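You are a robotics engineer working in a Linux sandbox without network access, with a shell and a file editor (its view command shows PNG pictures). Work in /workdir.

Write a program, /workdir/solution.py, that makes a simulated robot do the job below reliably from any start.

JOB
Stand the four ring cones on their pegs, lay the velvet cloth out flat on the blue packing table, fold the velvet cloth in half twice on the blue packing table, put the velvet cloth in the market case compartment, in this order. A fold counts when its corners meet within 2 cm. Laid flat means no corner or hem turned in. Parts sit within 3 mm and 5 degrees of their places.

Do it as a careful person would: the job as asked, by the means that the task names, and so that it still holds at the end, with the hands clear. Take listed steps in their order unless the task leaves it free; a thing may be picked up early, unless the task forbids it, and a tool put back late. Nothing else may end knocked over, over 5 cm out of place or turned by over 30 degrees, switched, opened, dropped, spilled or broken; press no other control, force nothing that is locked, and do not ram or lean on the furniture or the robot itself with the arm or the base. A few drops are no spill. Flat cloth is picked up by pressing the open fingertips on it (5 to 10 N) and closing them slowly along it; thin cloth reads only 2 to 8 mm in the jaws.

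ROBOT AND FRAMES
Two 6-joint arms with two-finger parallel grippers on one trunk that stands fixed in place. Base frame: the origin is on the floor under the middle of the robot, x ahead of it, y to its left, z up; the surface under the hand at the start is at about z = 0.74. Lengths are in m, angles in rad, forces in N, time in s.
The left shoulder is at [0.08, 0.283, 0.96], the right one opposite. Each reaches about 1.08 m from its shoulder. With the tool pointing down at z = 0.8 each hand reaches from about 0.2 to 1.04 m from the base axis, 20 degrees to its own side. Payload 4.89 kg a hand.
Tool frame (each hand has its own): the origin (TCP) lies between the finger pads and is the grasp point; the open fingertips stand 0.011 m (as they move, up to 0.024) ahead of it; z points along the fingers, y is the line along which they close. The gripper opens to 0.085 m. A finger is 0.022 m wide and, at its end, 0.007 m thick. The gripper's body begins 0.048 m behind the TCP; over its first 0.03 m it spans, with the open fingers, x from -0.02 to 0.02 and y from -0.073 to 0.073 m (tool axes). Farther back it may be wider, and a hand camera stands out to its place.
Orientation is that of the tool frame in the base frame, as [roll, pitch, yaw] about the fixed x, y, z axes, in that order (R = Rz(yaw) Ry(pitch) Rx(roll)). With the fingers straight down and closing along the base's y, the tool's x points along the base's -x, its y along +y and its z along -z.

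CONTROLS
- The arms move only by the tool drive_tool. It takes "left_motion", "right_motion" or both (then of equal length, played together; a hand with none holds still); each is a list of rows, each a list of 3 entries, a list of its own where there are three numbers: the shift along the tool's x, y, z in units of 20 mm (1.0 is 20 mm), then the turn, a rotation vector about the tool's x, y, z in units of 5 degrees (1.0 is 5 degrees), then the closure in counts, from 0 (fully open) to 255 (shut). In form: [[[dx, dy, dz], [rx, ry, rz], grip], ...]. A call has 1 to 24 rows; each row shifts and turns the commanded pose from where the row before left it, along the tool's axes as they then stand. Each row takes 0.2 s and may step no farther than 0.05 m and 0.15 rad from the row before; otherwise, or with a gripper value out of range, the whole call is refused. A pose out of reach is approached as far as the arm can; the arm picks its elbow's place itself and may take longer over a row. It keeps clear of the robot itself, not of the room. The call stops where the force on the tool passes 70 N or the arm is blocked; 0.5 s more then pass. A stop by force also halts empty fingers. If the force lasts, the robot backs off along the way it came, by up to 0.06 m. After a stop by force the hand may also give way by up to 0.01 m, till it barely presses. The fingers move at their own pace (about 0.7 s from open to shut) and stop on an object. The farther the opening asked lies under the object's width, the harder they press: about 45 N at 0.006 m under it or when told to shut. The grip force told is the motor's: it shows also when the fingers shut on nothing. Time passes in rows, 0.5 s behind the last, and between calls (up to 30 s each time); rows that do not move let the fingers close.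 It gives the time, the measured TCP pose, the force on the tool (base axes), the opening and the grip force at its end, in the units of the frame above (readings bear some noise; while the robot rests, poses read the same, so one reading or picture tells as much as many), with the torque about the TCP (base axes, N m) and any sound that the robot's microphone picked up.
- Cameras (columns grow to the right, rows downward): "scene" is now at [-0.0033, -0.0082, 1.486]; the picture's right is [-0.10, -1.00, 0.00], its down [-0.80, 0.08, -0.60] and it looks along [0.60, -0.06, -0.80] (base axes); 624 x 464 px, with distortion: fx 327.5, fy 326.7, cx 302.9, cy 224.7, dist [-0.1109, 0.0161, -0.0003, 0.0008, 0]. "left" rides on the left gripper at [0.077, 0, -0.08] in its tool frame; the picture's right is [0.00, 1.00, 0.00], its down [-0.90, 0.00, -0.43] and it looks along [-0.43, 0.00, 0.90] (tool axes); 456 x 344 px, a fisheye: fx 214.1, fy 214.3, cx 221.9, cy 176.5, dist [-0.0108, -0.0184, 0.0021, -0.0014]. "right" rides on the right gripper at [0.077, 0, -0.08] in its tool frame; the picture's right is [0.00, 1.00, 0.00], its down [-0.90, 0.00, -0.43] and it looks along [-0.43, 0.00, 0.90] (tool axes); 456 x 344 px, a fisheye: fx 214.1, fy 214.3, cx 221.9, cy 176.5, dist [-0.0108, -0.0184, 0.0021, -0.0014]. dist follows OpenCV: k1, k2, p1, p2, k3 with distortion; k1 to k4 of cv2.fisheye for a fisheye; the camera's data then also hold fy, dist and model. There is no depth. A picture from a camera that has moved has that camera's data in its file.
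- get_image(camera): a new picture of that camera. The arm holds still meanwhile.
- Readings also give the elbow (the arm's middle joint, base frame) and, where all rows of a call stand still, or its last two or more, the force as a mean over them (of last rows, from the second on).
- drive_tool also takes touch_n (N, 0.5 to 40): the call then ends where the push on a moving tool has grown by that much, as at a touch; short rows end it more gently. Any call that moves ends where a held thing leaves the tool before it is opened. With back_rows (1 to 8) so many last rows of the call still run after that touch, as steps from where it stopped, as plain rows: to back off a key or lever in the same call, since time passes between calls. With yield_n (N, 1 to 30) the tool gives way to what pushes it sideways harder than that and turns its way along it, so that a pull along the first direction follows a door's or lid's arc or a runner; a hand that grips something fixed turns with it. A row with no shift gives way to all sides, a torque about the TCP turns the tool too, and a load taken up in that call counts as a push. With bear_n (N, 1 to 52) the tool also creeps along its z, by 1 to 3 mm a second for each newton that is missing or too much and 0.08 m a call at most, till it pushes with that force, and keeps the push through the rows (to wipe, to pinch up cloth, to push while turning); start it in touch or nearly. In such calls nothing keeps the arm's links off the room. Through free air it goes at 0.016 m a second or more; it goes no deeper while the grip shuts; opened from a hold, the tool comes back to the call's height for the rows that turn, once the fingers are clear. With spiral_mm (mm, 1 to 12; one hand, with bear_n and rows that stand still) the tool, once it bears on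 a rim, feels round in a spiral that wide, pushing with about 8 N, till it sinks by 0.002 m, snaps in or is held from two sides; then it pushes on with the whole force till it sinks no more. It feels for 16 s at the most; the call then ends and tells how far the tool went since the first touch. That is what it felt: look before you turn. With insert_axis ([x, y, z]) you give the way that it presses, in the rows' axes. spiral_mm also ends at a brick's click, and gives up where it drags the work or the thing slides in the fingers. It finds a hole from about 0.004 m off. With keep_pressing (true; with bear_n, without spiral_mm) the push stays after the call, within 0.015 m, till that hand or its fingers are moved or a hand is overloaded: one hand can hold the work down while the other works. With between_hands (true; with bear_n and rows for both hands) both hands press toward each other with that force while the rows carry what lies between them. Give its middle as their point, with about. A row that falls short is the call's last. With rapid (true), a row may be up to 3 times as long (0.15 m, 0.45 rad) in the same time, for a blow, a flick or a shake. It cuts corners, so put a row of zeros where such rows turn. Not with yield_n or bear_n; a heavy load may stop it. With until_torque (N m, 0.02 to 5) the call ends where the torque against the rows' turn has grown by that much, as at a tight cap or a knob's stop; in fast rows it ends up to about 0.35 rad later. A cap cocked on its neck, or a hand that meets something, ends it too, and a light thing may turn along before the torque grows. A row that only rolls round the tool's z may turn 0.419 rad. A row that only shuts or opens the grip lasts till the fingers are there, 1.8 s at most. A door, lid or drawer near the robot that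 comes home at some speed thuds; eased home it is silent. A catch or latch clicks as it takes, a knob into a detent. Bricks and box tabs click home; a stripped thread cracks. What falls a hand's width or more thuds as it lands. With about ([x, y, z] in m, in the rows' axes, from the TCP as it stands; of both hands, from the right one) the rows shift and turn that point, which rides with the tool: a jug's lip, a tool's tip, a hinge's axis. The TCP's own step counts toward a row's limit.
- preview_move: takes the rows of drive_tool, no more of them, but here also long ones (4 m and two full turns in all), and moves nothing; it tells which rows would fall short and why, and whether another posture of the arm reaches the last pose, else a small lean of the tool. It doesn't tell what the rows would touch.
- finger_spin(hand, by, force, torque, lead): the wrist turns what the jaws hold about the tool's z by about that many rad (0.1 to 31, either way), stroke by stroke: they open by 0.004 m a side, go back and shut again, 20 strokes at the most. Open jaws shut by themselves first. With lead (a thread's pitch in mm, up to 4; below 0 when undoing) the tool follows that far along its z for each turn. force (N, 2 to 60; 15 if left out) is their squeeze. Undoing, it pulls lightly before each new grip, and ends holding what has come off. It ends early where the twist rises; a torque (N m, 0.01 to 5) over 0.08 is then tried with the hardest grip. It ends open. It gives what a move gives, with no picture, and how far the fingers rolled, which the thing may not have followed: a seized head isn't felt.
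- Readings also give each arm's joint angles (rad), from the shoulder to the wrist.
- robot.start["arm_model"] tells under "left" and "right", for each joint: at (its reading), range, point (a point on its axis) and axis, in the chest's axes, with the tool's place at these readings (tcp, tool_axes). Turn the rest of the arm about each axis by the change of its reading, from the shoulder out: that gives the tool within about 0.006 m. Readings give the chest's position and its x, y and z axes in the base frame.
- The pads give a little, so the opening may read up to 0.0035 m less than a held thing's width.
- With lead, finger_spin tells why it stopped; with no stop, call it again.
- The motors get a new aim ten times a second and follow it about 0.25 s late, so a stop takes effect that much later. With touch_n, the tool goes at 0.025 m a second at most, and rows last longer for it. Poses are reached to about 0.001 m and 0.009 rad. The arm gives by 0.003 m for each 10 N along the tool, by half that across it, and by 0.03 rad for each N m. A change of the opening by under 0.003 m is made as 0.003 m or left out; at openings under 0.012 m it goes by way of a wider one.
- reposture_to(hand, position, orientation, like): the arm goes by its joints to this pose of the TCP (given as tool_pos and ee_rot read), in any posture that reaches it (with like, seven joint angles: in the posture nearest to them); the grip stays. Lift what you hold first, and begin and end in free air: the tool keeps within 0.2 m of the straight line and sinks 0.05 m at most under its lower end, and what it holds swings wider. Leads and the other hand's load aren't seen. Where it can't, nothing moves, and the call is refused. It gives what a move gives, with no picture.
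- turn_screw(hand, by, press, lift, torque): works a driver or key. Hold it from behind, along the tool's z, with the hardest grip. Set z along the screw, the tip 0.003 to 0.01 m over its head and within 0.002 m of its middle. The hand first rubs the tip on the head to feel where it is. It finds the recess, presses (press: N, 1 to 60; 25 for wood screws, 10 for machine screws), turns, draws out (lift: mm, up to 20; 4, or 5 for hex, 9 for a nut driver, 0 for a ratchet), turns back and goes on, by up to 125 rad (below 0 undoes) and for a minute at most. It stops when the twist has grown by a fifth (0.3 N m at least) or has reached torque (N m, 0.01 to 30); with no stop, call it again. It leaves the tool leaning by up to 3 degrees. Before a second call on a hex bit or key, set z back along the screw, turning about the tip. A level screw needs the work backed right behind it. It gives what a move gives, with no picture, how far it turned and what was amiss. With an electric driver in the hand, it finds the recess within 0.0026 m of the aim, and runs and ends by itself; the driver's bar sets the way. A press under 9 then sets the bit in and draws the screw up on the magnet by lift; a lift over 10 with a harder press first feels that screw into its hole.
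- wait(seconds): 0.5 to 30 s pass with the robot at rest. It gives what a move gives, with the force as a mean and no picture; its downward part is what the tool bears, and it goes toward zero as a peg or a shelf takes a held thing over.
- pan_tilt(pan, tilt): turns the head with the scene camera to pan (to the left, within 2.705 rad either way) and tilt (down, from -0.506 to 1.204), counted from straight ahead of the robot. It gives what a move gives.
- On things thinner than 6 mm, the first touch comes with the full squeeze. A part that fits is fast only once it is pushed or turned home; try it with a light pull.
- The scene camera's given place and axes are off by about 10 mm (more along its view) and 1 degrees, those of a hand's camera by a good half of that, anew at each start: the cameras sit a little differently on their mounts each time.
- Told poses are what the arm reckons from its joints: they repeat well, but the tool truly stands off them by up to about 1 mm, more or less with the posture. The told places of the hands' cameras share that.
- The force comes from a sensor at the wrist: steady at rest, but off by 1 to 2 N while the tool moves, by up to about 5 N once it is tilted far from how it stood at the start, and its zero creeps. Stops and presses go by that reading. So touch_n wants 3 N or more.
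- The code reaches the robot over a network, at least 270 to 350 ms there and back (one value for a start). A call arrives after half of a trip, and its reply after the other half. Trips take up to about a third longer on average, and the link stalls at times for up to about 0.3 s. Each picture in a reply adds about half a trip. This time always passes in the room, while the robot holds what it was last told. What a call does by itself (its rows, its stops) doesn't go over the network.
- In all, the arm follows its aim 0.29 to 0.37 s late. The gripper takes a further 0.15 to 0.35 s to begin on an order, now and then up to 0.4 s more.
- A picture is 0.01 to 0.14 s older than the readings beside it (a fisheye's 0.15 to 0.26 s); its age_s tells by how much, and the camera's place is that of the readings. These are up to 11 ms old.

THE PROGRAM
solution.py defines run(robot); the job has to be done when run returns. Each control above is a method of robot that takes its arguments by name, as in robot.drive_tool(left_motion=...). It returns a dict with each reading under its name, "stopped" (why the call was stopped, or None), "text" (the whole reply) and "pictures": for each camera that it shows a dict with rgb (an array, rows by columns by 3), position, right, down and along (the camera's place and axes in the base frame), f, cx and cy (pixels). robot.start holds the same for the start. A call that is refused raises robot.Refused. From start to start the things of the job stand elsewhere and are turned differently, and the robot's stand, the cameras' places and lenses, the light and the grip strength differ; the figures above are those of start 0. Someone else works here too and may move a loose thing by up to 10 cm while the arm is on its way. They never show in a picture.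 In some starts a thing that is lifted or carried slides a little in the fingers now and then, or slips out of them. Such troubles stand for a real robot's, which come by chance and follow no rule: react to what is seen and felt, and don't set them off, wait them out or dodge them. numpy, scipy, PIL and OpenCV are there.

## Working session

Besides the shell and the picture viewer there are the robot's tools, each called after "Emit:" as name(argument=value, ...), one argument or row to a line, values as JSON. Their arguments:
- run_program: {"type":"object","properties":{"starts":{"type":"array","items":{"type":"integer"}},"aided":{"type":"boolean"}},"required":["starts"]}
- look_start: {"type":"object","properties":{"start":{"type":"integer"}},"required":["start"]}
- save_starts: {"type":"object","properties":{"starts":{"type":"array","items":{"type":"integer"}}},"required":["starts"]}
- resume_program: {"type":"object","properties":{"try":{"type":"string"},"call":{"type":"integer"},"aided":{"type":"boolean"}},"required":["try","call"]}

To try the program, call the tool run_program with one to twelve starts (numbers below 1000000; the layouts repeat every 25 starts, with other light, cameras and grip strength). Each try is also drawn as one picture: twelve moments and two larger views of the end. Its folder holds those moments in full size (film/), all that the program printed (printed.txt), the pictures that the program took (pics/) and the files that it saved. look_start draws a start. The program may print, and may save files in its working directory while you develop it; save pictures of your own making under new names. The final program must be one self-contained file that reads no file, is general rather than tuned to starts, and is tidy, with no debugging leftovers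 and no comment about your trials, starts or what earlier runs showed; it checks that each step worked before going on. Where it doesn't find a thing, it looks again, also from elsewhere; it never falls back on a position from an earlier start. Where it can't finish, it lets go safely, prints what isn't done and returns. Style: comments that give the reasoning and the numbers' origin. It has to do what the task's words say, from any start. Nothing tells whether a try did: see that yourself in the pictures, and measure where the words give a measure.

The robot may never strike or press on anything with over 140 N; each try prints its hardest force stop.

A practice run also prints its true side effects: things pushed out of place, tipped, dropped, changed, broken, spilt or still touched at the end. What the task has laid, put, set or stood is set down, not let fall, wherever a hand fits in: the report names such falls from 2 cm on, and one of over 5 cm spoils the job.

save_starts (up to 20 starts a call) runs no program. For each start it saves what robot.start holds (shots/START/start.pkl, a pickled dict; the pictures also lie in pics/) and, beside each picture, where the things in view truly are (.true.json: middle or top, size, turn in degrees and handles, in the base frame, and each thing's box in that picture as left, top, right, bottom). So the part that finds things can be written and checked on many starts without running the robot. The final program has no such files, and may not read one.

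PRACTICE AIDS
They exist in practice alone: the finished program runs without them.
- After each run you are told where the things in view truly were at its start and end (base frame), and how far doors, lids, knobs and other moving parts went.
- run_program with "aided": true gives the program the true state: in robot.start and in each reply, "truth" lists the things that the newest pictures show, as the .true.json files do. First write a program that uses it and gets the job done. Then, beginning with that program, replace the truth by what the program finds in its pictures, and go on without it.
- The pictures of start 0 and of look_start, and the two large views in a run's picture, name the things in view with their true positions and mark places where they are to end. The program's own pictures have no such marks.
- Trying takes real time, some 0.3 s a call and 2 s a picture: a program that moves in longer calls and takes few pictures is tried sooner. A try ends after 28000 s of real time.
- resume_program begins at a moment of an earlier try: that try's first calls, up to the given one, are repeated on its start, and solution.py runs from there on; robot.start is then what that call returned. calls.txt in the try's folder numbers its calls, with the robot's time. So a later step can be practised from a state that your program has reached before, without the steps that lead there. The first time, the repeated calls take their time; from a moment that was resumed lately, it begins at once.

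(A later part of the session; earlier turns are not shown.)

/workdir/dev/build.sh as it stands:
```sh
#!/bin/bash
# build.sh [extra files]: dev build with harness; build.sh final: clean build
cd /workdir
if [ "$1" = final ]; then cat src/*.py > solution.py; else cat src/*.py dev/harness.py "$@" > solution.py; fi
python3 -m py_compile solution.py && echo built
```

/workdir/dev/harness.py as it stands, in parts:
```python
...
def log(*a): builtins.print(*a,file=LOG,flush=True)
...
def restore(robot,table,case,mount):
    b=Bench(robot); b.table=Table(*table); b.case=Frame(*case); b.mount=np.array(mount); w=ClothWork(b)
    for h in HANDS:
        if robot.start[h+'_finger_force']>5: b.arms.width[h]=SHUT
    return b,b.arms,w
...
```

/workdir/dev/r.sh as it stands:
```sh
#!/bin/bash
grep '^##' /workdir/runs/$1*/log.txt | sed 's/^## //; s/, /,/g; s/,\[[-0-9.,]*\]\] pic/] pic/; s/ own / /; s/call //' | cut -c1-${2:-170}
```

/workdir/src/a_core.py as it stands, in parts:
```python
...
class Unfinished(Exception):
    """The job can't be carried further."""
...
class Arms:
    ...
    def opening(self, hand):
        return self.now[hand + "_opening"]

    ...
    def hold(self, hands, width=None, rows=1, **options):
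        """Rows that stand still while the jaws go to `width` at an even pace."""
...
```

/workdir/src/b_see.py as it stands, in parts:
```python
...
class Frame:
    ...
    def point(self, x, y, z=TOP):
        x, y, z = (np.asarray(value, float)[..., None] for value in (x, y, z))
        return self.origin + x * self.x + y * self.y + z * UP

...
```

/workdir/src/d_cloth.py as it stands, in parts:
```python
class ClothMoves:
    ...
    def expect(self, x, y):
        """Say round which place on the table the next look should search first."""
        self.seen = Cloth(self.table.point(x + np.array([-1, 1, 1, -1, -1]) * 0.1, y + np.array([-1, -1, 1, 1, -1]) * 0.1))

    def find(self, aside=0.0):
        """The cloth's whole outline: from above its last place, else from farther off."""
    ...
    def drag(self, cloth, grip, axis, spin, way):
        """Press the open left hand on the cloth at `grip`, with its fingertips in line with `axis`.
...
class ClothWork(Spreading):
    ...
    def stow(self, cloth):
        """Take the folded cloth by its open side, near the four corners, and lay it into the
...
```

```bash
cd /workdir; cat src/a_core.py src/c_job.py
```

```text
"""Ring cones onto their pegs; velvet cloth laid flat, folded twice and put into the case.

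The left hand's camera does all the looking. It is first calibrated on the case, whose size is
known, and every place used afterwards is measured in its pictures. Lengths are in m, angles in
rad, forces in N.
"""
import itertools
from collections import namedtuple

import cv2
import numpy as np
from scipy.ndimage import gaussian_filter1d, map_coordinates
from scipy.optimize import least_squares, minimize
from scipy.spatial.transform import Rotation

# ---------------------------------------------------------------- the robot (from its data sheet)
HANDS = ("left", "right")
ARM_BASE = {"left": np.array([0.06, 0.42, 0.96]), "right": np.array([0.06, -0.42, 0.96])}
SIDE_OFFSET, WRIST_OFFSET, TOOL_LENGTH = 0.134, 0.100, 0.242   # link lengths in arm_model
MAX_STRETCH = 0.806          # upper arm and forearm are 0.817 long; the elbow may not straighten
MAX_ROLL = np.radians(165)   # the last joint ends at 175 degrees
OPEN, SHUT = 0.085, 0.0
TIP_OPEN, TIP_SHUT = 0.011, 0.024      # fingertips ahead of the TCP
FINGER_HALF_WIDTH = 0.011
CAMERA_AT = np.array([0.077, 0.0, -0.08])
CAMERA_PITCH = 0.445         # the hand camera looks this far off the fingers' direction

# ---------------------------------------------------------------- the things (measured sizes)
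TOP = 0.74                   # table top
RIM = 0.010                  # white edging round its blue field
CASE_LENGTH, CASE_WIDTH, CASE_HEIGHT, WALL = 0.28, 0.22, 0.032, 0.006
DIVIDER_X, COMPARTMENT_X = 0.059, -0.039     # from the case's middle, toward the pegs
PEG_X, PEG_PITCH, PEG_HEIGHT = 0.098, 0.052, 0.016
BOARD_LENGTH, BOARD_WIDTH, BOARD_HEIGHT = 0.25, 0.056, 0.006
CONE_RADIUS, CONE_HEIGHT = 0.015, 0.080
CONE_PROFILE = np.array([[0.000, 0.0145], [0.032, 0.0150], [0.034, 0.0120], [0.046, 0.0110],
                         [0.048, 0.0085], [0.080, 0.0045]])   # height, radius
CLOTH_SIDE = 0.295

UP = np.array([0.0, 0.0, 1.0])
Pose = namedtuple("Pose", "p R width", defaults=[None])   # width None: the jaws stay as they are


class Mishap(Exception):
    """A move went wrong in a way that a new look and a new attempt can mend."""


class Unfinished(Exception):
    """The job can't be carried further."""


def unit(v):
    return np.asarray(v, float) / np.linalg.norm(v)


def level(heading):
    return np.array([np.cos(heading), np.sin(heading), 0.0])


def heading_of(v):
    return np.arctan2(v[1], v[0])


def wrap(angle):
    return (angle + np.pi) % (2 * np.pi) - np.pi


def at_height(p, z):
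    return np.array([p[0], p[1], z])


def turn(rotation_vector):
    return Rotation.from_rotvec(rotation_vector).as_matrix()


def down(yaw, lean=0.0, toward=None):
    """Fingers down, closing across the heading `yaw`, with the camera behind them on that heading.
    The fingertips swing out by `lean` toward the heading `toward` (left out: toward `yaw`)."""
    swing = np.cross(level(yaw if toward is None else toward), UP) * lean
    return turn(swing) @ turn(UP * yaw) @ np.diag([-1.0, 1.0, -1.0])


def azimuth(hand, pose):
    """Heading of the arm's plane, which passes beside the wrist by the side offset."""
    wrist = pose.p - TOOL_LENGTH * pose.R[:, 2] - ARM_BASE[hand]
    skew = np.arcsin(min(1.0, SIDE_OFFSET / np.hypot(wrist[0], wrist[1])))
    return heading_of(wrist) + (skew if hand == "left" else -skew)


def reaches(hand, pose):
    """Whether the elbow and the last joint allow this pose."""
    z = pose.R[:, 2]
    normal = np.cross(UP, level(azimuth(hand, pose)))
    link = unit(np.cross(z, normal))
    inward = -normal if hand == "left" else normal
    span = pose.p - TOOL_LENGTH * z - WRIST_OFFSET * link - SIDE_OFFSET * inward - ARM_BASE[hand]
    return np.linalg.norm(span) < MAX_STRETCH and -link @ pose.R[:, 0] > np.cos(MAX_ROLL)


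def leaning(hand, p, yaw, width=None):
    """The pose at p that is as upright as the arm's reach allows."""
    outward = heading_of(p - ARM_BASE[hand])
    for lean in np.arange(0.0, 1.0, 0.02):
        pose = Pose(p, down(yaw, lean, outward), width)
        if reaches(hand, pose):
            return pose
    raise Mishap("a place is out of reach")


def attitude(hand, pose):
    """Tilt (a level rotation vector) and yaw of a pose. The yaw is counted round the arm's own
    plane, so that blending two attitudes never turns the wrist through its end stop."""
    z = pose.R[:, 2]
    axis = np.cross(-UP, z)
    tilt = axis / max(np.linalg.norm(axis), 1e-9) * np.arctan2(np.linalg.norm(axis), -z[2])
    yaw = heading_of(-(turn(-tilt) @ pose.R)[:, 0])
    plane = azimuth(hand, pose)
    return np.array([tilt[0], tilt[1], plane + wrap(yaw - plane)])


def raised(pose, by):
    return pose._replace(p=pose.p + UP * by)


def fingertips_at(spot, R, width):
    """The pose that brings the lowest edge of the shut fingertips to `spot`."""
    edge = -np.clip(5 * R[2, 0], -1, 1) * FINGER_HALF_WIDTH * R[:, 0]
    return Pose(spot - TIP_SHUT * R[:, 2] - edge, R, width)


def tip_length(width):
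    """The fingertips swing on an arc: most of their advance comes early in the closing."""
    return TIP_SHUT - (TIP_SHUT - TIP_OPEN) * (width / OPEN) ** 3


def hand_boxes(width):
    """The hand as boxes (middle, half sizes) in the tool frame, fingers first."""
    tip, boxes = tip_length(width), []
    for side in (1, -1):
        boxes.append(([0, side * (width / 2 + 0.005), tip - 0.02], [FINGER_HALF_WIDTH, 0.005, 0.02]))
    for side in (1, -1):
        boxes.append(([0, side * (width / 2 + 0.014), tip - 0.05], [0.017, 0.014, 0.014]))
    boxes += [([0, 0, -0.075], [0.02, 0.052 + width / 4, 0.027]),      # knuckles
              ([-0.012, 0, -0.15], [0.052, 0.04, 0.06]),               # body with its plug
              ([0, 0, -0.25], [0.055, 0.055, 0.06]),                   # wrist
              (CAMERA_AT + [0.007, 0, -0.014], [0.021, 0.021, 0.021])]
    return np.array(boxes)


BOX_CORNERS = np.array([[x, y, z] for x in (-1, 1) for y in (-1, 1) for z in (-1, 1)])


def clearance(pose, obstacles):
    """Least gap between the hand and balls (x, y, z, radius), or, fingers apart, the table."""
    boxes = hand_boxes(pose.width)
    local = (obstacles[:, :3] - pose.p) @ pose.R
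    outside = np.maximum(np.abs(local[None] - boxes[:, None, 0]) - boxes[:, None, 1], 0.0)
    corners = boxes[2:, None, 0] + boxes[2:, None, 1] * BOX_CORNERS
    lowest = pose.p[2] + (corners @ pose.R[2]).min()
    return min((np.linalg.norm(outside, axis=2) - obstacles[:, 3]).min(), lowest - TOP)


def hand_balls(pose):
    """A hand as an obstacle to the other one."""
    boxes = hand_boxes(pose.width)
    return np.c_[pose.p + boxes[:, 0] @ pose.R.T, boxes[:, 1].max(1)]


class Arms:
    """Turns poses in the base frame into the rows of drive_tool and keeps the last readings."""
    MAX_ROWS, MAX_TURN = 24, 0.14

    def __init__(self, robot):
        self.robot, self.now = robot, robot.start
        self.width = {hand: min(OPEN, self.opening(hand)) for hand in HANDS}

    def pose(self, hand):
        R = Rotation.from_euler("xyz", self.now[hand + "_ee_rot"]).as_matrix()
        return Pose(np.array(self.now[hand + "_tool_pos"]), R)

    def opening(self, hand):
        return self.now[hand + "_opening"]

    def force(self, hand):
        return np.array(self.now[hand + "_ft_force"])

    def move(self, ways, step=0.045, rows=1, **options):
        """Lead each hand through its list of poses; two hands pass theirs at the same time.
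        Each leg takes at least `rows` rows. Returns why a call stopped, if it ended by feel."""
        state = {hand: self.pose(hand)._replace(width=self.width[hand]) for hand in ways}
        plan = {hand: [] for hand in ways}
        for goals in zip(*ways.values()):
            legs = {}
            for hand, goal in zip(ways, goals):
                if goal.width is None:
                    goal = goal._replace(width=state[hand].width)
                legs[hand] = (state[hand], goal, attitude(hand, state[hand]), attitude(hand, goal))
                state[hand] = goal
            count = max(max(np.linalg.norm(b.p - a.p) / step, np.linalg.norm(tb - ta) / self.MAX_TURN)
                        for a, b, ta, tb in legs.values())
            count = max(rows, int(np.ceil(count)))
            for hand, (a, b, ta, tb) in legs.items():
                R = a.R
                for share in np.arange(1, count + 1) / count:
                    t = ta + (tb - ta) * share
                    after = turn([t[0], t[1], 0.0]) @ down(t[2])
                    plan[hand].append((R.T @ (b.p - a.p) / count, Rotation.from_matrix(R.T @ after).as_rotvec(),
                                       a.width + (b.width - a.width) * share))
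                    R = after
        return self.play(plan, **options)

    def hold(self, hands, width=None, rows=1, **options):
        """Rows that stand still while the jaws go to `width` at an even pace."""
        plan = {}
        for hand in hands:
            start = self.width[hand]
            widths = np.linspace(start, start if width is None else width, rows + 1)[1:]
            plan[hand] = [(np.zeros(3), np.zeros(3), w) for w in widths]
        return self.play(plan, **options)

    def play(self, plan, **options):
        by_feel = "touch_n" in options or "spiral_mm" in options
        for first in range(0, len(next(iter(plan.values()))), self.MAX_ROWS):
            motions = {}
            for hand, rows in plan.items():
                rows = rows[first:first + self.MAX_ROWS]
                motions[hand + "_motion"] = [[(shift / 0.02).tolist(), (np.degrees(spin) / 5).tolist(),
                                              float(np.clip(255 * (1 - width / OPEN), 0, 255))]
                                             for shift, spin, width in rows]
                self.width[hand] = rows[-1][2]
            try:
                self.now = self.robot.drive_tool(**motions, **options)
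            except self.robot.Refused as refusal:
                raise Mishap(str(refusal)) from refusal
            stopped = self.now["stopped"]
            if stopped and by_feel and "left the tool" not in stopped and "its limit" not in stopped:
                return stopped
            if stopped:
                raise Mishap(stopped)
            if "out of reach" in self.now["text"]:      # a row that falls short ends its call
                raise Mishap("a pose was out of reach")
        return None

    def lift(self, hands, by, **options):
        return self.move({hand: [raised(self.pose(hand), by)] for hand in hands}, **options)


# ---------------------------------------------------------------- the job
class Bench:
    """What is known of the table and the case, and the moves that all steps share."""
    TRAVEL_Z = 0.95          # fingertips 0.1 above the cones' tips
    # Out of the other arm's way, near the arm's own column and well off the wall.
    PARKED = {"left": Pose(np.array([0.5, 0.4, 1.05]), down(0.0), OPEN),
              "right": Pose(np.array([0.28, -0.27, 1.05]), down(np.pi / 4), OPEN)}

    def __init__(self, robot):
        self.robot, self.arms = robot, Arms(robot)
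        self.mount = np.zeros(6)
        self.table = self.case = None

    def travel(self, **goals):
        """Bring hands to their poses; all but a small step goes over what stands on the table."""
        here = {hand: self.arms.pose(hand) for hand in goals}
        ways = {hand: [goal] for hand, goal in goals.items()}
        if any(np.linalg.norm((goal.p - here[hand].p)[:2]) > 0.03 or goal.R[:, 0] @ here[hand].R[:, 0] < 0.9
               for hand, goal in goals.items()):
            for poses in (goals, here):
                if any(pose.p[2] < self.TRAVEL_Z for pose in poses.values()):
                    ways = {hand: [self.overhead(hand, poses[hand])] + way for hand, way in ways.items()}
        self.arms.move(ways, step=0.05)

    def overhead(self, hand, pose):
        """The pose at travelling height, drawn toward the shoulder as far as reach demands."""
        inward = unit(at_height(ARM_BASE[hand] - pose.p, 0))
        for back in np.arange(0, 0.2, 0.01):
            above = pose._replace(p=at_height(pose.p + back * inward, max(pose.p[2], self.TRAVEL_Z)))
            if reaches(hand, above):
                break
        return above

    def park(self, hand):
        self.travel(**{hand: self.PARKED[hand]})

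    def picture(self):
        hand = self.arms.pose("left")._replace(width=self.arms.opening("left"))
        return View(self.robot.get_image(camera="left")["pictures"]["left"], hand, self.mount)

    def look(self, eye, yaw, pitch=0.0, width=OPEN):
        """A picture from `eye`, straight down or pitched toward `yaw`. The hand hides what lies
        more than some 15 degrees toward `yaw`, so the eye belongs on that side of a thing."""
        inward = unit(at_height(ARM_BASE["left"] - eye, 0))
        for back in np.arange(0, 0.4, 0.01):
            for twist in (0.0, -0.2, -0.4):
                R = down(yaw + twist, pitch - CAMERA_PITCH)
                pose = Pose(eye + back * inward - R @ CAMERA_AT, R, width)
                if reaches("left", pose):
                    self.travel(left=pose)
                    return self.picture()
        raise Mishap("no place to look from")

    def look_from_front(self, x, y, height, width=OPEN):
        return self.look(self.table.point(x, y, TOP + height), self.table.heading + np.pi / 2, width=width)

    def set_up(self):
        """Find the table and the case, and learn how the camera really sits on the hand."""
        self.park("right")
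        # From 0.45 m up the fisheye takes in about 1.2 m of the room ahead of the robot.
        for x, y, yaw in ((0.55, 0.2, 2.3), (0.6, 0.1, -0.5), (0.45, 0.4, 1.5), (0.5, -0.05, 0.5)):
            view = self.look(np.array([x, y, TOP + 0.45]), yaw)
            self.table = find_table(view)
            case = self.table and find_case(view, self.table)
            if case and self.calibrate(view, case):
                return
        raise Unfinished("the table and the case weren't found")

    def calibrate(self, overview, case):
        """Views from opposite sides, near and far, upright and pitched tell a shift of the camera
        from a turn of it, and both from the case's own place."""
        views = [overview]
        for side, offset, height, pitch in ((np.pi / 2, 0.07, 0.25, 0.0), (0.0, -0.05, 0.22, CAMERA_PITCH),
                                            (-np.pi / 2, -0.03, 0.2, CAMERA_PITCH), (-np.pi / 2, 0.07, 0.3, 0.0)):
            yaw = case.heading + side
            views.append(self.look(case.point(0, 0, TOP + height) + offset * level(yaw), yaw, pitch))
        case, mount = fit_case(views, case, np.zeros(6))
        if case is None:
            return False
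        self.case, self.mount = case, mount
        self.table = fit_table(views, self.table)
        return self.table is not None

    def find_case_again(self, width=OPEN):
        """Measure the case anew, since it is loose; returns the picture."""
        x = self.table.local(self.case.origin)[0]
        for shift, height in ((0.03, 0.3), (0.0, 0.42), (-0.15, 0.42), (0.15, 0.42)):
            view = self.look_from_front(x + shift, -0.03, height, width)
            case = find_case(view, self.table, self.case.heading)
            case = case and fit_case([view], case)[0]
            if case:
                self.case = case
                return view
        raise Unfinished("the case wasn't found again")

    def case_is_in_place(self):
        """Whether a picture from where the hand is shows the case's walls where they were."""
        case = fit_case([self.picture()], self.case, agreeing=15)[0]
        return case is not None and np.linalg.norm(peg_places(case) - peg_places(self.case), axis=1).max() < 0.005

    def in_case(self, point):
        return bool(np.all(np.abs(self.case.local(point)) < np.array([CASE_LENGTH, CASE_WIDTH]) / 2))

    def seated_cones(self):
        return [Cone(peg, UP) for peg in peg_places(self.case)]

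    def near_wall(self):
        """How far along the table the case begins."""
        return self.table.local(self.case.point(-CASE_LENGTH / 2, np.array([-1, 1]) * CASE_WIDTH / 2))[:, 0].min()

    def slide_case(self, goal):
        """Slide the case along the table till it begins at `goal`. Both open fingertips bear on its
        end wall, from outside or from inside, and so keep it from turning. Returns whether it moved."""
        for slides in range(4):
            self.find_case_again()
            shift = goal - self.near_wall()
            if abs(shift) < 0.008:
                return slides > 0
            way = np.sign(shift) * self.table.x
            face = -CASE_LENGTH / 2 + (-FINGER_HALF_WIDTH if shift > 0 else WALL + FINGER_HALF_WIDTH)
            touch = self.case.point(face, 0, TOP + 0.02 + TIP_OPEN)
            start, end = (Pose(touch + way * along, down(self.case.heading), OPEN) for along in (-0.007, abs(shift)))
            self.travel(left=raised(start, 0.045))
            if self.arms.move({"left": [start]}, step=0.01, touch_n=6) is None:
                self.arms.move({"left": [end]}, step=0.012)
                self.arms.move({"left": [end._replace(p=end.p - 0.01 * way)]})
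                self.case = Frame(*(self.case.origin + abs(shift) * way)[:2], self.case.heading)
        raise Mishap("the case didn't slide to its place")

    def find_board(self):
        for x, y in ((0.4, -0.22), (0.25, -0.2), (0.55, -0.25)):
            board = find_board(self.look_from_front(x, y, 0.33), self.table)
            if board:
                return board
        return None

    def slide_board(self, board, shift):
        """Take the board's near end by its edges and slide it; returns where it is then."""
        width = BOARD_WIDTH + 0.016
        grip = Pose(board.point(0.03 - BOARD_LENGTH / 2, 0, TOP + 0.001 + tip_length(BOARD_WIDTH)),
                    down(board.heading), width)
        self.travel(left=raised(grip, 0.03))
        if self.arms.move({"left": [grip]}, step=0.01, touch_n=5):
            raise Mishap("the fingers met something beside the board")
        self.arms.hold(["left"], SHUT)
        if abs(self.arms.opening("left") - BOARD_WIDTH) > 0.006:
            raise Mishap("the jaws didn't close on the board")
        self.arms.move({"left": [Pose(grip.p + shift, grip.R)]}, step=0.015)
        self.arms.hold(["left"], width)
        return Frame(*(board.origin + shift)[:2], board.heading)

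    def obstacles(self, cones=()):
        """The case's walls and pegs, the given cones and the room's wall, as balls (x, y, z, radius)."""
        long, short = np.linspace(-0.137, 0.137, 56), np.linspace(-0.107, 0.107, 44)
        z = TOP + CASE_HEIGHT - WALL / 2
        walls = ([self.case.point(long, np.full(56, y), z) for y in (short[0], short[-1])]
                 + [self.case.point(np.full(44, x), short, z) for x in (long[0], DIVIDER_X, long[-1])])
        balls = [np.c_[points, np.full(len(points), WALL / 2)] for points in walls]
        balls.append(np.c_[peg_places(self.case) + (PEG_HEIGHT - 0.005) * UP, np.full(4, 0.005)])
        heights = np.linspace(0.008, CONE_HEIGHT - 0.004, 10)
        for cone in cones:
            balls.append(np.c_[cone.foot + heights[:, None] * cone.axis, np.interp(heights, *CONE_PROFILE.T) + 0.001])
        x, z = np.meshgrid(np.arange(0, 1.0, 0.04), TOP + np.arange(0, 0.4, 0.04))
        balls.append(np.c_[self.table.point(x.ravel(), -Table.DEPTH - 0.1, z.ravel()), np.full(x.size, 0.09)])
        return np.vstack(balls)

    def off_the_wall(self, hand, pose):
        """The right arm's forearm and elbow run 0.19 m outside its wrist, along the room's wall."""
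        wrist = pose.p - TOOL_LENGTH * pose.R[:, 2]
        return hand == "left" or self.table.local(wrist)[1] > 0.19 - Table.DEPTH - RIM

    def free_hands(self):
        """After a mishap: open both hands where they are and draw them up."""
        def draw_up():
            self.arms.move({hand: [self.overhead(hand, self.arms.pose(hand))] for hand in HANDS})

        def let_go():
            self.arms.play({hand: [(np.zeros(3), np.zeros(3), max(0.046, min(OPEN, self.arms.opening(hand) + 0.012)))]
                            for hand in HANDS})

        for action in (let_go, draw_up, lambda: self.park("right")):
            for _ in range(3):      # a loss from the fingers stops the next call as well
                try:
                    action()
                    break
                except Mishap:
                    continue
```

```bash
cd /workdir; ls runs | tail -8; grep -E '^call' runs/043_start5/log.txt | cut -c1-220 | head -40; cat dev/x9.py; cat dev/s.sh
```

```text
037_start8
037_start9
038_start5
039_start5
040_start16
041_start5
042_start5
043_start5
call 1 t 562.9 {} ([0.5312, 0.346, 0.9651], 0.0853, 0.1, [-0.2, 1.2, -0.8]) 
call 3 t 567.5 {} ([0.6244, 0.2505, 0.8232], 0.0651, 0.0, [-0.3, 0.8, -0.4]) 
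call 5 t 571.4 {'touch_n': 4} ([0.626, 0.2497, 0.7641], 0.0651, 0.0, [-0.7, 0.5, -0.4]) 
call 6 t 573.5 {'bear_n': 4} ([0.6265, 0.2497, 0.761], 0.0651, 1.3, [-1.3, -0.1, 4.6]) 
call 7 t 575.9 {'bear_n': 4} ([0.6828, 0.1936, 0.7613], 0.0651, 1.0, [-0.8, 1.3, 2.9]) 
call 8 t 577.5 {} ([0.6825, 0.1937, 0.8095], 0.0651, 0.0, [-0.2, 0.3, -1.0]) 
call 9 t 581.4 {} ([0.6181, 0.2605, 0.965], 0.0853, 0.1, [-0.3, 1.1, -0.6]) 
call 11 t 588.4 {} ([0.6786, 0.1992, 0.908], 0.0651, 0.1, [-0.2, 0.6, -0.1]) 
call 12 t 589.8 {} ([0.6781, 0.1991, 0.8244], 0.0651, 0.0, [-0.8, 0.4, 0.2]) 
call 14 t 593.6 {'touch_n': 4} ([0.6791, 0.2006, 0.7634], 0.0651, 0.1, [-0.9, 0.4, 0.1]) 
call 15 t 595.8 {'bear_n': 4} ([0.6796, 0.2004, 0.7611], 0.0651, 1.0, [-1.8, 0.2, 4.3]) 
call 16 t 600.7 {'bear_n': 4} ([0.6649, 0.2997, 0.7607], 0.0651, 1.1, [-0.3, -1.0, 3.8]) 
call 17 t 602.4 {} ([0.6645, 0.3006, 0.8088], 0.0651, 0.0, [-0.4, 0.6, -0.3]) 
call 18 t 606.4 {} ([0.5862, 0.3776, 0.965], 0.084, 0.1, [-0.3, 1.1, -0.6]) 
call 20 t 609.4 {} ([0.8318, 0.5351, 0.9349], 0.084, 0.0, [-0.5, 1.3, 0.0]) 
call 22 t 613.8 {} ([0.5818, 0.337, 0.8615], 0.0459, 0.0, [-1.1, 1.3, 0.3]) 
call 24 t 617.3 {} ([0.5594, 0.3628, 0.7417], 0.0459, 0.2, [-0.9, 1.0, -1.4]) 
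call 25 t 619.9 {'touch_n': 5} ([0.5869, 0.3329, 0.7428], 0.0459, 0.0, [-1.0, 1.2, -0.9]) 
call 26 t 621.6 {} ([0.5866, 0.3328, 0.7468], 0.0143, 0.1, [-1.1, 2.1, -1.8]) 
call 27 t 623.3 {} ([0.5866, 0.3329, 0.7468], 0.0043, 12.3, [-1.3, 2.2, -1.7]) 
call 28 t 629.3 {} ([0.5866, 0.3329, 0.7468], 0.0043, 12.3, [-1.5, 2.2, -1.5]) 
call 29 t 631.9 {} ([0.5866, 0.3329, 0.7468], 0.0139, 0.2, [-1.1, 2.4, -1.8]) 
call 30 t 637.8 {} ([0.5866, 0.3329, 0.7468], 0.0053, 4.6, [-1.4, 2.4, -1.7]) 
call 31 t 639.0 {} ([0.5866, 0.3329, 0.7468], 0.0053, 3.9, [-1.5, 2.0, -1.4]) 
call 32 t 644.9 {} ([0.5866, 0.3329, 0.7468], 0.0053, 4.1, [-1.2, 2.1, -1.5]) 
call 33 t 650.3 {} ([0.6742, 0.2471, 0.9236], 0.0053, 4.8, [-0.3, 0.7, -2.0]) 
call 34 t 654.2 {} ([0.8936, 0.337, 0.8745], 0.0053, 5.0, [-1.3, 1.2, -1.6]) 
call 36 t 656.9 {} ([0.8453, 0.3848, 0.8573], 0.0053, 5.1, [-1.4, 0.9, -1.2]) 
call 38 t 659.1 {} ([0.82, 0.4099, 0.8314], 0.0053, 4.4, [-1.7, 1.2, -1.0]) 
call 40 t 661.7 {} ([0.8051, 0.4254, 0.8063], 0.004, 44.9, [-2.0, 1.5, 2.3]) 
call 42 t 664.7 {} ([0.8033, 0.4272, 0.7898], 0.004, 44.7, [0.0, 1.4, -0.2]) 
call 44 t 671.8 {} ([0.8033, 0.4271, 0.7898], 0.0201, 0.1, [-0.1, 1.3, -0.3]) 
call 45 t 674.6 {} ([0.7849, 0.4441, 0.8704], 0.0201, 0.0, [-0.5, 1.6, -1.0]) 
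call 46 t 678.5 {} ([0.8309, 0.5348, 0.9344], 0.0849, 0.1, [-0.9, 1.1, -0.7]) 
call 48 t 680.6 {} ([0.7755, 0.4931, 0.9639], 0.0849, 0.1, [-0.8, 1.4, -0.4]) 
_mv=Arms.move
def dev_run(robot):
    b,A,w=restore(robot,[0.2605,-0.0473,0.7891],[0.8984,0.4256,0.7965],[0.0015,0.0022,-0.0024,0.0078,0.0042,-0.0086]); T=b.table
    w.folds=2; w.open_side=T.x; w.expect(0.47,-0.05); cloth=w.find()
    w.drag(cloth,T.point(0.468,-0.05),T.y,0.0,[T.point(0.468,-0.13)])
    def move(s,ways,**k):
        if k.get('step')==0.012 and len(ways['left'])==16:
            P=ways['left']
            for i,j in ((0,6),(6,10),(10,13),(13,16)): snap('left'); _mv(s,{'left':P[i:j]},**k)
            snap('left')
        else: return _mv(s,ways,**k)
    Arms.move=move
    w.stow(w.find()); w.find()
#!/bin/bash
/workdir/dev/r.sh $1 ${2:-230} | grep -v '^case' | sed -E 's/quad \[\[[-0-9,]*\],\[[-0-9,]*\],\[[-0-9,]*\],\[[-0-9,]*\]\] //; s/np.float64//g; s/sides \[[0-9,]*\] //'
```

```bash
cd /workdir; cat src/b_see.py | sed -n 300,506p
```

```text
        for view in views:
            # Ivory is yellower than the board and the table's sheen, and less red than the wood.
            ivory = (np.clip((-0.15 - view.blue) / 0.06, 0, 1) * np.clip((0.41 - view.red) / 0.08, 0, 1)
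                     * np.clip((view.red - 0.05) / 0.1, 0, 1))
            gold = (view.blue < -0.4) & (view.red - 0.2 < -0.3 * view.blue)
            # The table's edging and the wall are ivory as well, so only the blue field votes.
            vote = ((2 * ivory - 1) * (view.shows(table, 0.008) & ~gold)).astype(np.float32)
            self.votes.append(cv2.resize(vote, None, fx=self.ZOOM, fy=self.ZOOM, interpolation=cv2.INTER_LINEAR))

    def outline(self, view, vote, cone):
        """The part of the votes round the cone's outline, and that outline as a mask on it."""
        circles = (view.pixels(cone_circles(cone)) + 0.5) * self.ZOOM - 0.5
        low = np.clip(circles.min((0, 1)).astype(int), 0, None)
        high = np.clip(circles.max((0, 1)).astype(int) + 2, 0, None)
        patch = vote[low[1]:high[1], low[0]:high[0]]
        mask = np.zeros(patch.shape, np.uint8)
        if mask.size:
            for pair in zip(circles, circles[1:]):
                cv2.fillConvexPoly(mask, cv2.convexHull(((np.vstack(pair) - low) * 16).astype(np.int32)), 1, shift=4)
        return patch, mask > 0

    def support(self, cone):
        """Mean vote inside the outlines, and the ivory that they cover (cm2 in a picture)."""
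        total = area = covered = 0.0
        for view, vote in zip(self.views, self.votes):
            patch, mask = self.outline(view, vote, cone)
            total, area = total + patch[mask].sum(), area + np.count_nonzero(patch[mask])
            covered += patch[mask].sum() * (100 * (view.eye[2] - TOP) / view.picture["f"] / self.ZOOM) ** 2
        return total / max(area, 1), covered / len(self.views)

    def refine(self, make, start, steps):
        def cost(x):
            cone = make(start + x * steps)
            sunk = max(0.0, TOP - cone_circles(cone)[..., 2].min())
            return 500 * sunk - self.support(cone)[1]

        simplex = np.vstack([np.zeros(len(steps)), np.eye(len(steps))])
        best = minimize(cost, simplex[0], method="Nelder-Mead",
                        options=dict(initial_simplex=simplex, xatol=0.03, fatol=0.01)).x
        return make(start + best * steps)

    def upright(self, foot):
        return self.refine(lambda v: Cone(at_height(v, foot[2]), UP), foot[:2], np.full(2, 0.004))

    def free(self, cone):
        """Refit in all five freedoms, turning about the middle of the thick part."""
        def make(v):
            axis = unit(cone.axis + v[3] * side + v[4] * np.cross(cone.axis, side))
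            return Cone(v[:3] - 0.02 * axis, axis)

        side = unit(cone_circles(cone)[0, 0] - cone.foot)
        return self.refine(make, np.r_[cone.foot + 0.02 * cone.axis, 0, 0], np.array([0.004] * 3 + [0.2] * 2))

    def claim(self, cone):
        for view, vote in zip(self.views, self.votes):
            patch, mask = self.outline(view, vote, cone)
            if mask.size:
                patch[cv2.dilate(mask.astype(np.uint8), np.ones((9, 9))) > 0] = 0

    def stands_on(self, foot):
        """Board and case floor are equally high; the bare table shows as blue round the foot."""
        ring = foot + 0.023 * np.array([level(a) for a in np.linspace(0, 2 * np.pi, 24, endpoint=False)])
        blue = np.mean([view.at(view.is_table(), ring) for view in self.views])
        return TOP if blue > 0.3 else TOP + BOARD_HEIGHT

    def seated(self, peg):
        cone = self.upright(peg)
        if np.linalg.norm(cone.foot - peg) > 0.0045 or self.support(cone)[0] < 0.55:
            return False
        self.claim(cone)
        return True

    def fit(self, middle, least_tilt, *guesses):
        """The cone whose thick part is near `middle`: upright, unless a tilted one fits clearly better."""
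        lying = [Cone(middle - 0.018 * level(a), level(a)) for a in np.radians(np.arange(0, 360, 20))]
        standing = self.upright(at_height(middle, TOP + BOARD_HEIGHT))
        standing = self.upright(at_height(standing.foot, self.stands_on(standing.foot)))
        guesses += (standing, self.free(max(lying, key=lambda guess: self.support(guess)[1])))
        tipped = max(map(self.free, guesses), key=lambda fit: self.support(fit)[1])
        # With its three more freedoms the free fit always does a little better.
        better = self.support(tipped)[1] > (1 + least_tilt / 4) * self.support(standing)[1]
        return tipped if better and tipped.axis[2] < np.cos(least_tilt) else standing

    def loose(self, most):
        """Up to `most` cones that aren't claimed yet, starting from the thickest ivory patches."""
        cones = []
        for view, vote in zip(self.views, self.votes):
            tried = np.ones(vote.shape, np.uint8)
            for _ in range(most + 4):
                depth = cv2.distanceTransform((vote > 0).astype(np.uint8) * tried, cv2.DIST_L2, 3)
                _, thickness, _, pixel = cv2.minMaxLoc(depth)
                if len(cones) == most or thickness < 3 * self.ZOOM:
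                    break
                cv2.circle(tried, pixel, int(1.5 * thickness), 0, -1)
                # A cone that leans by less than 30 degrees rights itself unless something holds it.
                cone = self.fit(view.ground(np.array(pixel) / self.ZOOM, TOP + 0.02), np.radians(30))
                mean, covered = self.support(cone)
                if mean > 0.5 and covered > 3:      # from straight above a cone covers 7 cm2
                    cones.append(cone)
                    self.claim(cone)
        return cones


Corner = namedtuple("Corner", "point inward angle")


class Cloth:
    """The cloth's outline: points about 1 mm apart that run anticlockwise."""

    def __init__(self, points, view=None):
        self.view = view
        lengths = np.r_[0, np.cumsum(np.linalg.norm(np.diff(points, axis=0), axis=1))]
        even = np.stack([np.interp(np.arange(0, lengths[-1], 0.001), lengths, axis) for axis in points.T], 1)
        even = gaussian_filter1d(even, 1.5, axis=0, mode="wrap")
        area = np.sum(np.cross(even, np.roll(even, -1, axis=0))[:, 2]) / 2
        self.points, self.area = even if area > 0 else even[::-1], abs(area)
        self.middle = (even.min(0) + even.max(0)) / 2
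        along = np.roll(self.points, -4, axis=0) - np.roll(self.points, 4, axis=0)
        self.outward = np.cross(along, UP) / np.linalg.norm(along, axis=1)[:, None]

    def depth(self, point):
        """How far a point lies inside the outline."""
        return cv2.pointPolygonTest(self.points[:, :2].astype(np.float32), (float(point[0]), float(point[1])), True)

    def corners(self):
        """The places where the outline turns outward sharply, judged over 18 mm on either side."""
        ahead, behind = (np.roll(self.points, shift, axis=0) - self.points for shift in (-18, 18))
        angles = np.arctan2(np.cross(ahead, behind)[:, 2], np.sum(ahead * behind, axis=1)) % (2 * np.pi)
        sharpest = np.all([angles <= np.roll(angles, shift) for shift in range(-15, 16)], axis=0)
        return [Corner(self.points[i], unit(unit(ahead[i]) + unit(behind[i])), angles[i])
                for i in np.nonzero(sharpest & (angles < np.radians(140)))[0]]

    def quadrangle(self):
        """The points where the lines of the four sides cross, anticlockwise."""
        box = cv2.boxPoints(cv2.minAreaRect(self.points[:, :2].astype(np.float32))).astype(float)
        box = box[np.argsort([heading_of(corner - box.mean(0)) for corner in box])]
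        lines = []
        for a, b in zip(box, np.roll(box, -1, axis=0)):
            along = unit(b - a)
            share = (self.points[:, :2] - a) @ along / np.linalg.norm(b - a)
            facing = self.outward[:, :2] @ [along[1], -along[0]] > 0.7
            side = self.points[facing & (np.abs(share - 0.5) < 0.42), :2]
            if len(side) < 5:
                side = np.array([a, b])
            dx, dy, x, y = cv2.fitLine(side.astype(np.float32), cv2.DIST_L1, 0, 1e-4, 1e-3).ravel()
            lines.append([dy, -dx, dx * y - dy * x])
        crossings = np.cross(np.roll(lines, 1, axis=0), lines)
        return np.c_[crossings[:, :2] / crossings[:, 2:], np.full(4, self.points[0, 2])]

    def hems(self, direction):
        """The quadrangle's corners, beginning with the right one of the side that faces `direction`."""
        corners = self.quadrangle()
        return np.roll(corners, -np.argmax((corners + np.roll(corners, -1, axis=0)) @ direction), axis=0)

    def size(self):
        """Width and length of the tightest rectangle."""
        return sorted(cv2.minAreaRect(self.points[:, :2].astype(np.float32))[1])

    def kite(self, short_of):
        """The narrow end of a long outline, and the two places `short_of` its broad end."""
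        far = np.linalg.norm(self.points[:, None] - self.points[None, ::5], axis=2).max(1)
        one = np.argmax(far)
        other = np.argmax(np.linalg.norm(self.points - self.points[one], axis=1))
        count, steps = len(self.points), int(1000 * short_of)
        tip, tail = sorted((one, other), key=lambda i: np.linalg.norm(self.points[i - steps] - self.points[(i + steps) % count]))
        return (Corner(self.points[tip], unit(self.points[tail] - self.points[tip]), np.pi / 2),
                [Corner(self.points[i % count], -self.outward[i % count], np.pi) for i in (tail - steps, tail + steps)])

    def shortfalls(self):
        """Lay the flat cloth's square over the outline. Returns points round that square, the way
        outward at each, and how far the cloth stays behind there."""
        def outside(values):
            beyond = np.abs(Frame(*values).local(self.points)) - half
            return np.linalg.norm(np.maximum(beyond, 0), axis=1) + np.minimum(beyond.max(1), 0)

        def misfit(values):     # cloth may be missing inside the square, but can't lie outside it
            distance = outside(values)
            return np.sum(np.where(distance > 0, 2 * distance, 0.004 * np.log1p(np.abs(distance) / 0.004)))

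        half = CLOTH_SIDE / 2
        a, b, _, _ = self.quadrangle()
        start = np.r_[self.middle[:2], heading_of(b - a)]
        simplex = start + np.vstack([np.zeros(3), np.diag([0.01, 0.01, 0.05])])
        frame = Frame(*minimize(misfit, start, method="Nelder-Mead", options=dict(initial_simplex=simplex)).x)
        shares = np.array([[x, y] for x in np.linspace(-1, 1, 7) for y in np.linspace(-1, 1, 7) if max(abs(x), abs(y)) == 1])
        points = frame.point(*(shares * half).T)
        outward = [unit(np.fix(x) * frame.x + np.fix(y) * frame.y) for x, y in shares]
        return points, np.array(outward), np.array([-self.depth(point) for point in points])

    def agrees_with(self, view, near):
        """Whether the outline round the point `near` is still where a new picture shows it."""
        close = np.linalg.norm(self.points - near, axis=1) < 0.07
        inside, outside = (self.points[close] + self.outward[close] * way for way in (-0.008, 0.012))
        seen = (view.at(view.open, inside) > 0.9) & (view.at(view.open, outside) > 0.9)
        same = (view.at(view.is_velvet(), inside) > 0.5) & (view.at(view.is_velvet(), outside) < 0.5)
        return np.count_nonzero(same & seen) >= 0.5 * np.count_nonzero(seen)


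def find_cloth(view, table, z):
    """The cloth, as far as it is over the table, and whether the picture shows all of it."""
    chart = table.chart(0.001, z, RIM)
    outline = chart.largest(view.at(view.is_velvet(), chart.points) > 0.5, 4, 7)
    if outline is None or cv2.contourArea(outline) < 2000:      # mm2; a tight heap covers 10000
        return None, False
    cloth = Cloth(chart.place(outline), view)
    around = cloth.points + 0.006 * cloth.outward
    return cloth, bool(np.all(view.at(view.open, around[table.covers(around)]) > 0.5))
```

```bash
cd /workdir; cat dev/x8.py | head -40; grep -E '^call|^##' runs/040_start16/log.txt | cut -c1-230 | head -50
```

```text
def hp(w,point,outward,centre,width,close,force,wipe=True):
    A=w.arms
    R=down(w.handy(point,heading_of(outward)+np.pi/2))
    start,end=(fingertips_at(point-k*outward+0.003*UP,R,width) for k in (centre+0.034*wipe,centre))
    w.bench.travel(left=raised(start,0.03)); A.move({'left':[start,end]},step=0.008)
    w.press(['left'],force)
    if close<width:
        A.hold(['left'],close,rows=4,bear_n=force); own('closed')
        A.hold(['left'],width,rows=4,bear_n=force)
    A.lift(['left'],0.04,step=0.02); A.hold(['left'],rows=8); own('lifted %s'%[centre,width,close])
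def dev_run(robot):
    b,A,w=restore(robot,[0.2605,-0.0473,0.7891],[0.746,0.272,0.785],[0.0015,0.0022,-0.0024,0.0078,0.0042,-0.0086]); T=b.table
    d=unit(T.x+T.y); c=T.point(0.302,-0.025)
    hp(w,c,d,0.023,0.034,0.034,5)
    for close in (0.031,0.029,0.027,0.024,0.020): hp(w,c,d,0.023,0.034,close,5,False)
## start t 381.3 [(0.0058, 2.9, np.float64(9.6)), (0.0025, 20.8, np.float64(3.0))]
call 1 t 382.6 {} ([0.5666, 0.0345, 0.7649], 0.0058, 1.6, [0.3, 1.4, 6.2]) 
## again t 382.6 [(0.0058, 1.6, np.float64(6.2)), (0.0025, 20.7, np.float64(7.9))]
call 2 t 384.9 {} ([0.5664, 0.0345, 0.7652], 0.0043, 0.2, [-0.4, 0.1, -0.5]) 
## 4.5 t 384.9 [(0.0043, 0.2, np.float64(-0.5)), (0.0025, 20.7, np.float64(1.2))]
call 3 t 386.9 {} ([0.5669, 0.0344, 0.7652], 0.0025, 20.8, [-0.4, 0.0, -0.8]) 
## shut t 386.9 [(0.0025, 20.8, np.float64(-0.8)), (0.0025, 20.7, np.float64(35.6))]
call 4 t 388.5 {} ([0.5668, 0.0344, 0.7653], 0.0083, 0.0, [-0.3, -0.4, -0.5]) 
## 8 t 388.5 [(0.0083, 0.0, np.float64(-0.5)), (0.0025, 20.3, np.float64(1.6))]
call 5 t 394.5 {} ([0.5667, 0.0344, 0.765], 0.0025, 11.0, [-0.3, -0.1, 0.6]) 
## shut t 394.5 [(0.0025, 11.0, np.float64(0.6)), (0.0025, 20.9, np.float64(28.4))]
call 6 t 396.1 {} ([0.5661, 0.0349, 0.8115], 0.0025, 11.3, [0.0, 0.2, -0.7]) ([0.4027, -0.1315, 0.8137], 0.0025, 20.9, [0.5, 0.9, -0.6]) 
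## lifted t 396.1 [(0.0025, 11.3, np.float64(-0.7)), (0.0025, 20.9, np.float64(-0.6))]
##  call 6 own [[303, -274, 1], [8, -274, 1], [5, -48, 4], [295, -47, 10]] top 0.804 hands [[272.6, -159.1, 71.5, 2.5], [39.4, -161.7, 73.7, 2.5]] pic 0
## real 50 t 396.1
```

```bash
cd /workdir; cat > dev/x10.py <<'E'
def dev_run(robot):
    b,A,w=restore(robot,[0.2605,-0.0473,0.7891],[0.8984,0.4256,0.7965],[0.0015,0.0022,-0.0024,0.0078,0.0042,-0.0086]); T=b.table
    w.folds=2; w.open_side=T.x; w.expect(0.47,-0.05); cloth=w.find()
    w.drag(cloth,T.point(0.468,-0.05),T.y,0.0,[T.point(0.468,-0.13)])
    def squeeze(hands):
        for seq in ([5.8,0],[5.2,0],[3.0,0],[1.5],[4.5,0,7.6,0],[0],[9,5.8,0],[3.0,0],[1.5],[5.8,0],[2.2,0]):
            out=[]
            for x in seq:
                t=A.now['t']; A.hold(['left'],x/1000); out.append('%s->o%.1f g%.0f %.1fs'%(x,A.opening('left')*1000,A.now['left_finger_force'],A.now['t']-t))
            log('##',out)
            A.hold(['left'],0.014)
        raise Unfinished('x')
    w.squeeze=squeeze
    w.stow(w.find())
E
dev/build.sh dev/x10.py
```

```text
built
```

Emit:
resume_program(
  try="041_start5",
  call=208,
  aided=true,
)

```text
start 5: the program ran to its end; ended at 629 s after 30 calls; force stops 0; side effects: velvet cloth is still touched; picture: runs/044_start5/film.png
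truly, at the start (base frame, m): market case middle [0.671, 0.18, 0.756], turned -135.0 degrees; ring cone middle [0.9, 0.088, 0.786], turned 141.0 degrees; ring cone middle [0.859, 0.038, 0.786], turned 141.0 degrees; ring cone middle [0.819, -0.012, 0.786], turned 141.0 degrees; ring cone middle [0.778, -0.061, 0.786], turned 141.0 degrees; velvet cloth middle [0.949, 0.301, 0.755], its own corners [[0.97, 0.364, 0.741], [0.883, 0.323, 0.741], [0.879, 0.163, 0.741], [1.029, 0.34, 0.741]], 35% lying open; blue packing table top [0.902, 0.23, 0.74], turned 135.0 degrees; market case compartment top [0.643, 0.152, 0.746], turned -135.0 degrees; grey cone board middle [0.839, 0.013, 0.743], turned -129.0 degrees
truly, at the end (base frame, m): market case middle [0.899, 0.425, 0.756], turned -135.0 degrees; ring cone middle [0.913, 0.55, 0.786], turned 178.0 degrees; ring cone middle [0.95, 0.513, 0.786], turned 175.0 degrees; ring cone middle [0.987, 0.476, 0.786], turned 176.0 degrees; ring cone middle [1.023, 0.44, 0.786], turned 137.0 degrees; velvet cloth middle [0.665, 0.299, 0.744], its own corners [[0.57, 0.294, 0.751], [0.564, 0.303, 0.739], [0.562, 0.301, 0.74], [0.569, 0.29, 0.743]], 28% lying open; blue packing table top [0.902, 0.23, 0.74], turned 135.0 degrees; market case compartment top [0.872, 0.397, 0.746], turned -135.0 degrees; grey cone board middle [0.839, 0.013, 0.743], turned -129.0 degrees
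CRASH Mishap('stopped in row 1 (left hand): the held thing left the tool; the commande
```

```bash
cd /workdir; grep -E '^call|^##' runs/044_start5/log.txt | cut -c1-330 | tail -22
```

```text
call 14 t 594.0 {'touch_n': 4} ([0.6795, 0.2006, 0.7645], 0.0648, 0.1, [-1.2, 0.2, 0.4]) 
call 15 t 596.2 {'bear_n': 4} ([0.6797, 0.2005, 0.7612], 0.0648, 0.9, [-0.4, 0.7, 4.1]) 
call 16 t 601.1 {'bear_n': 4} ([0.6645, 0.2998, 0.7608], 0.0651, 1.1, [-0.5, -1.1, 4.1]) 
call 17 t 602.7 {} ([0.6648, 0.3001, 0.8087], 0.0648, 0.0, [0.1, 0.0, -0.1]) 
## drag call 17 own [[460, 20, 10], [462, 31, -4], [460, 31, 0], [457, 19, 4]] open 0.27 top 0.755 
call 18 t 606.7 {} ([0.5869, 0.3788, 0.965], 0.084, 0.1, [-0.7, 1.2, -0.7]) 
## find call 19 own [[460, 20, 10], [462, 31, -4], [460, 31, 0], [457, 19, 4]] open 0.27 top 0.755 quad [[609, 9], [460, 9], [461, -119], [605, -118]] sides [149, 128, 144, 127] miss 0.224 area 0.0186 pic 4 box [129.0, 149.0] GAP3d 18 level 13
## bring_to_edge call 19 own [[460, 20, 10], [462, 31, -4], [460, 31, 0], [457, 19, 4]] open 0.27 top 0.755 
call 20 t 609.7 {} ([0.8307, 0.5355, 0.9351], 0.084, 0.0, [-1.0, 0.9, -0.1]) 
## case [0.8981 0.4259 0.7948] table [ 0.2605 -0.0473  0.7891] mount [ 0.0015  0.0022 -0.0024  0.0078  0.0042 -0.0086] pic 6
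## case err [-0.9162  0.888 ] 0.5
call 22 t 614.3 {} ([0.5838, 0.3364, 0.8623], 0.0459, 0.1, [-1.2, 0.9, 0.1]) 
call 24 t 617.7 {} ([0.559, 0.3621, 0.741], 0.0459, 0.0, [-1.4, 1.2, -1.0]) 
call 25 t 620.2 {'touch_n': 5} ([0.5874, 0.3335, 0.7426], 0.0459, 0.0, [-1.5, 1.7, -1.0]) 
call 26 t 622.0 {} ([0.5875, 0.3335, 0.7466], 0.0136, 0.0, [-1.5, 1.2, -1.1]) 
call 27 t 623.5 {} ([0.5875, 0.3335, 0.7466], 0.0056, 1.7, [-1.4, 1.7, -1.2]) 
call 28 t 625.1 {} ([0.5875, 0.3335, 0.7466], 0.004, 44.7, [-1.6, 1.7, -1.4]) 
## ['5.8->o5.6 g2 1.5s', '0->o4.0 g45 1.6s']
call 29 t 626.6 {} ([0.5875, 0.3335, 0.7466], 0.0139, 0.1, [-1.5, 1.8, -1.2]) 
call 30 t 628.7 {} ([0.5875, 0.3335, 0.7466], 0.0084, 0.7, [-1.4, 1.6, -1.2]) stopped in row 1 (left hand): the held thing left the tool; the commanded pose is now the measured one
## CRASH Traceback (most recent call last):
## real 187 t 628.7
```

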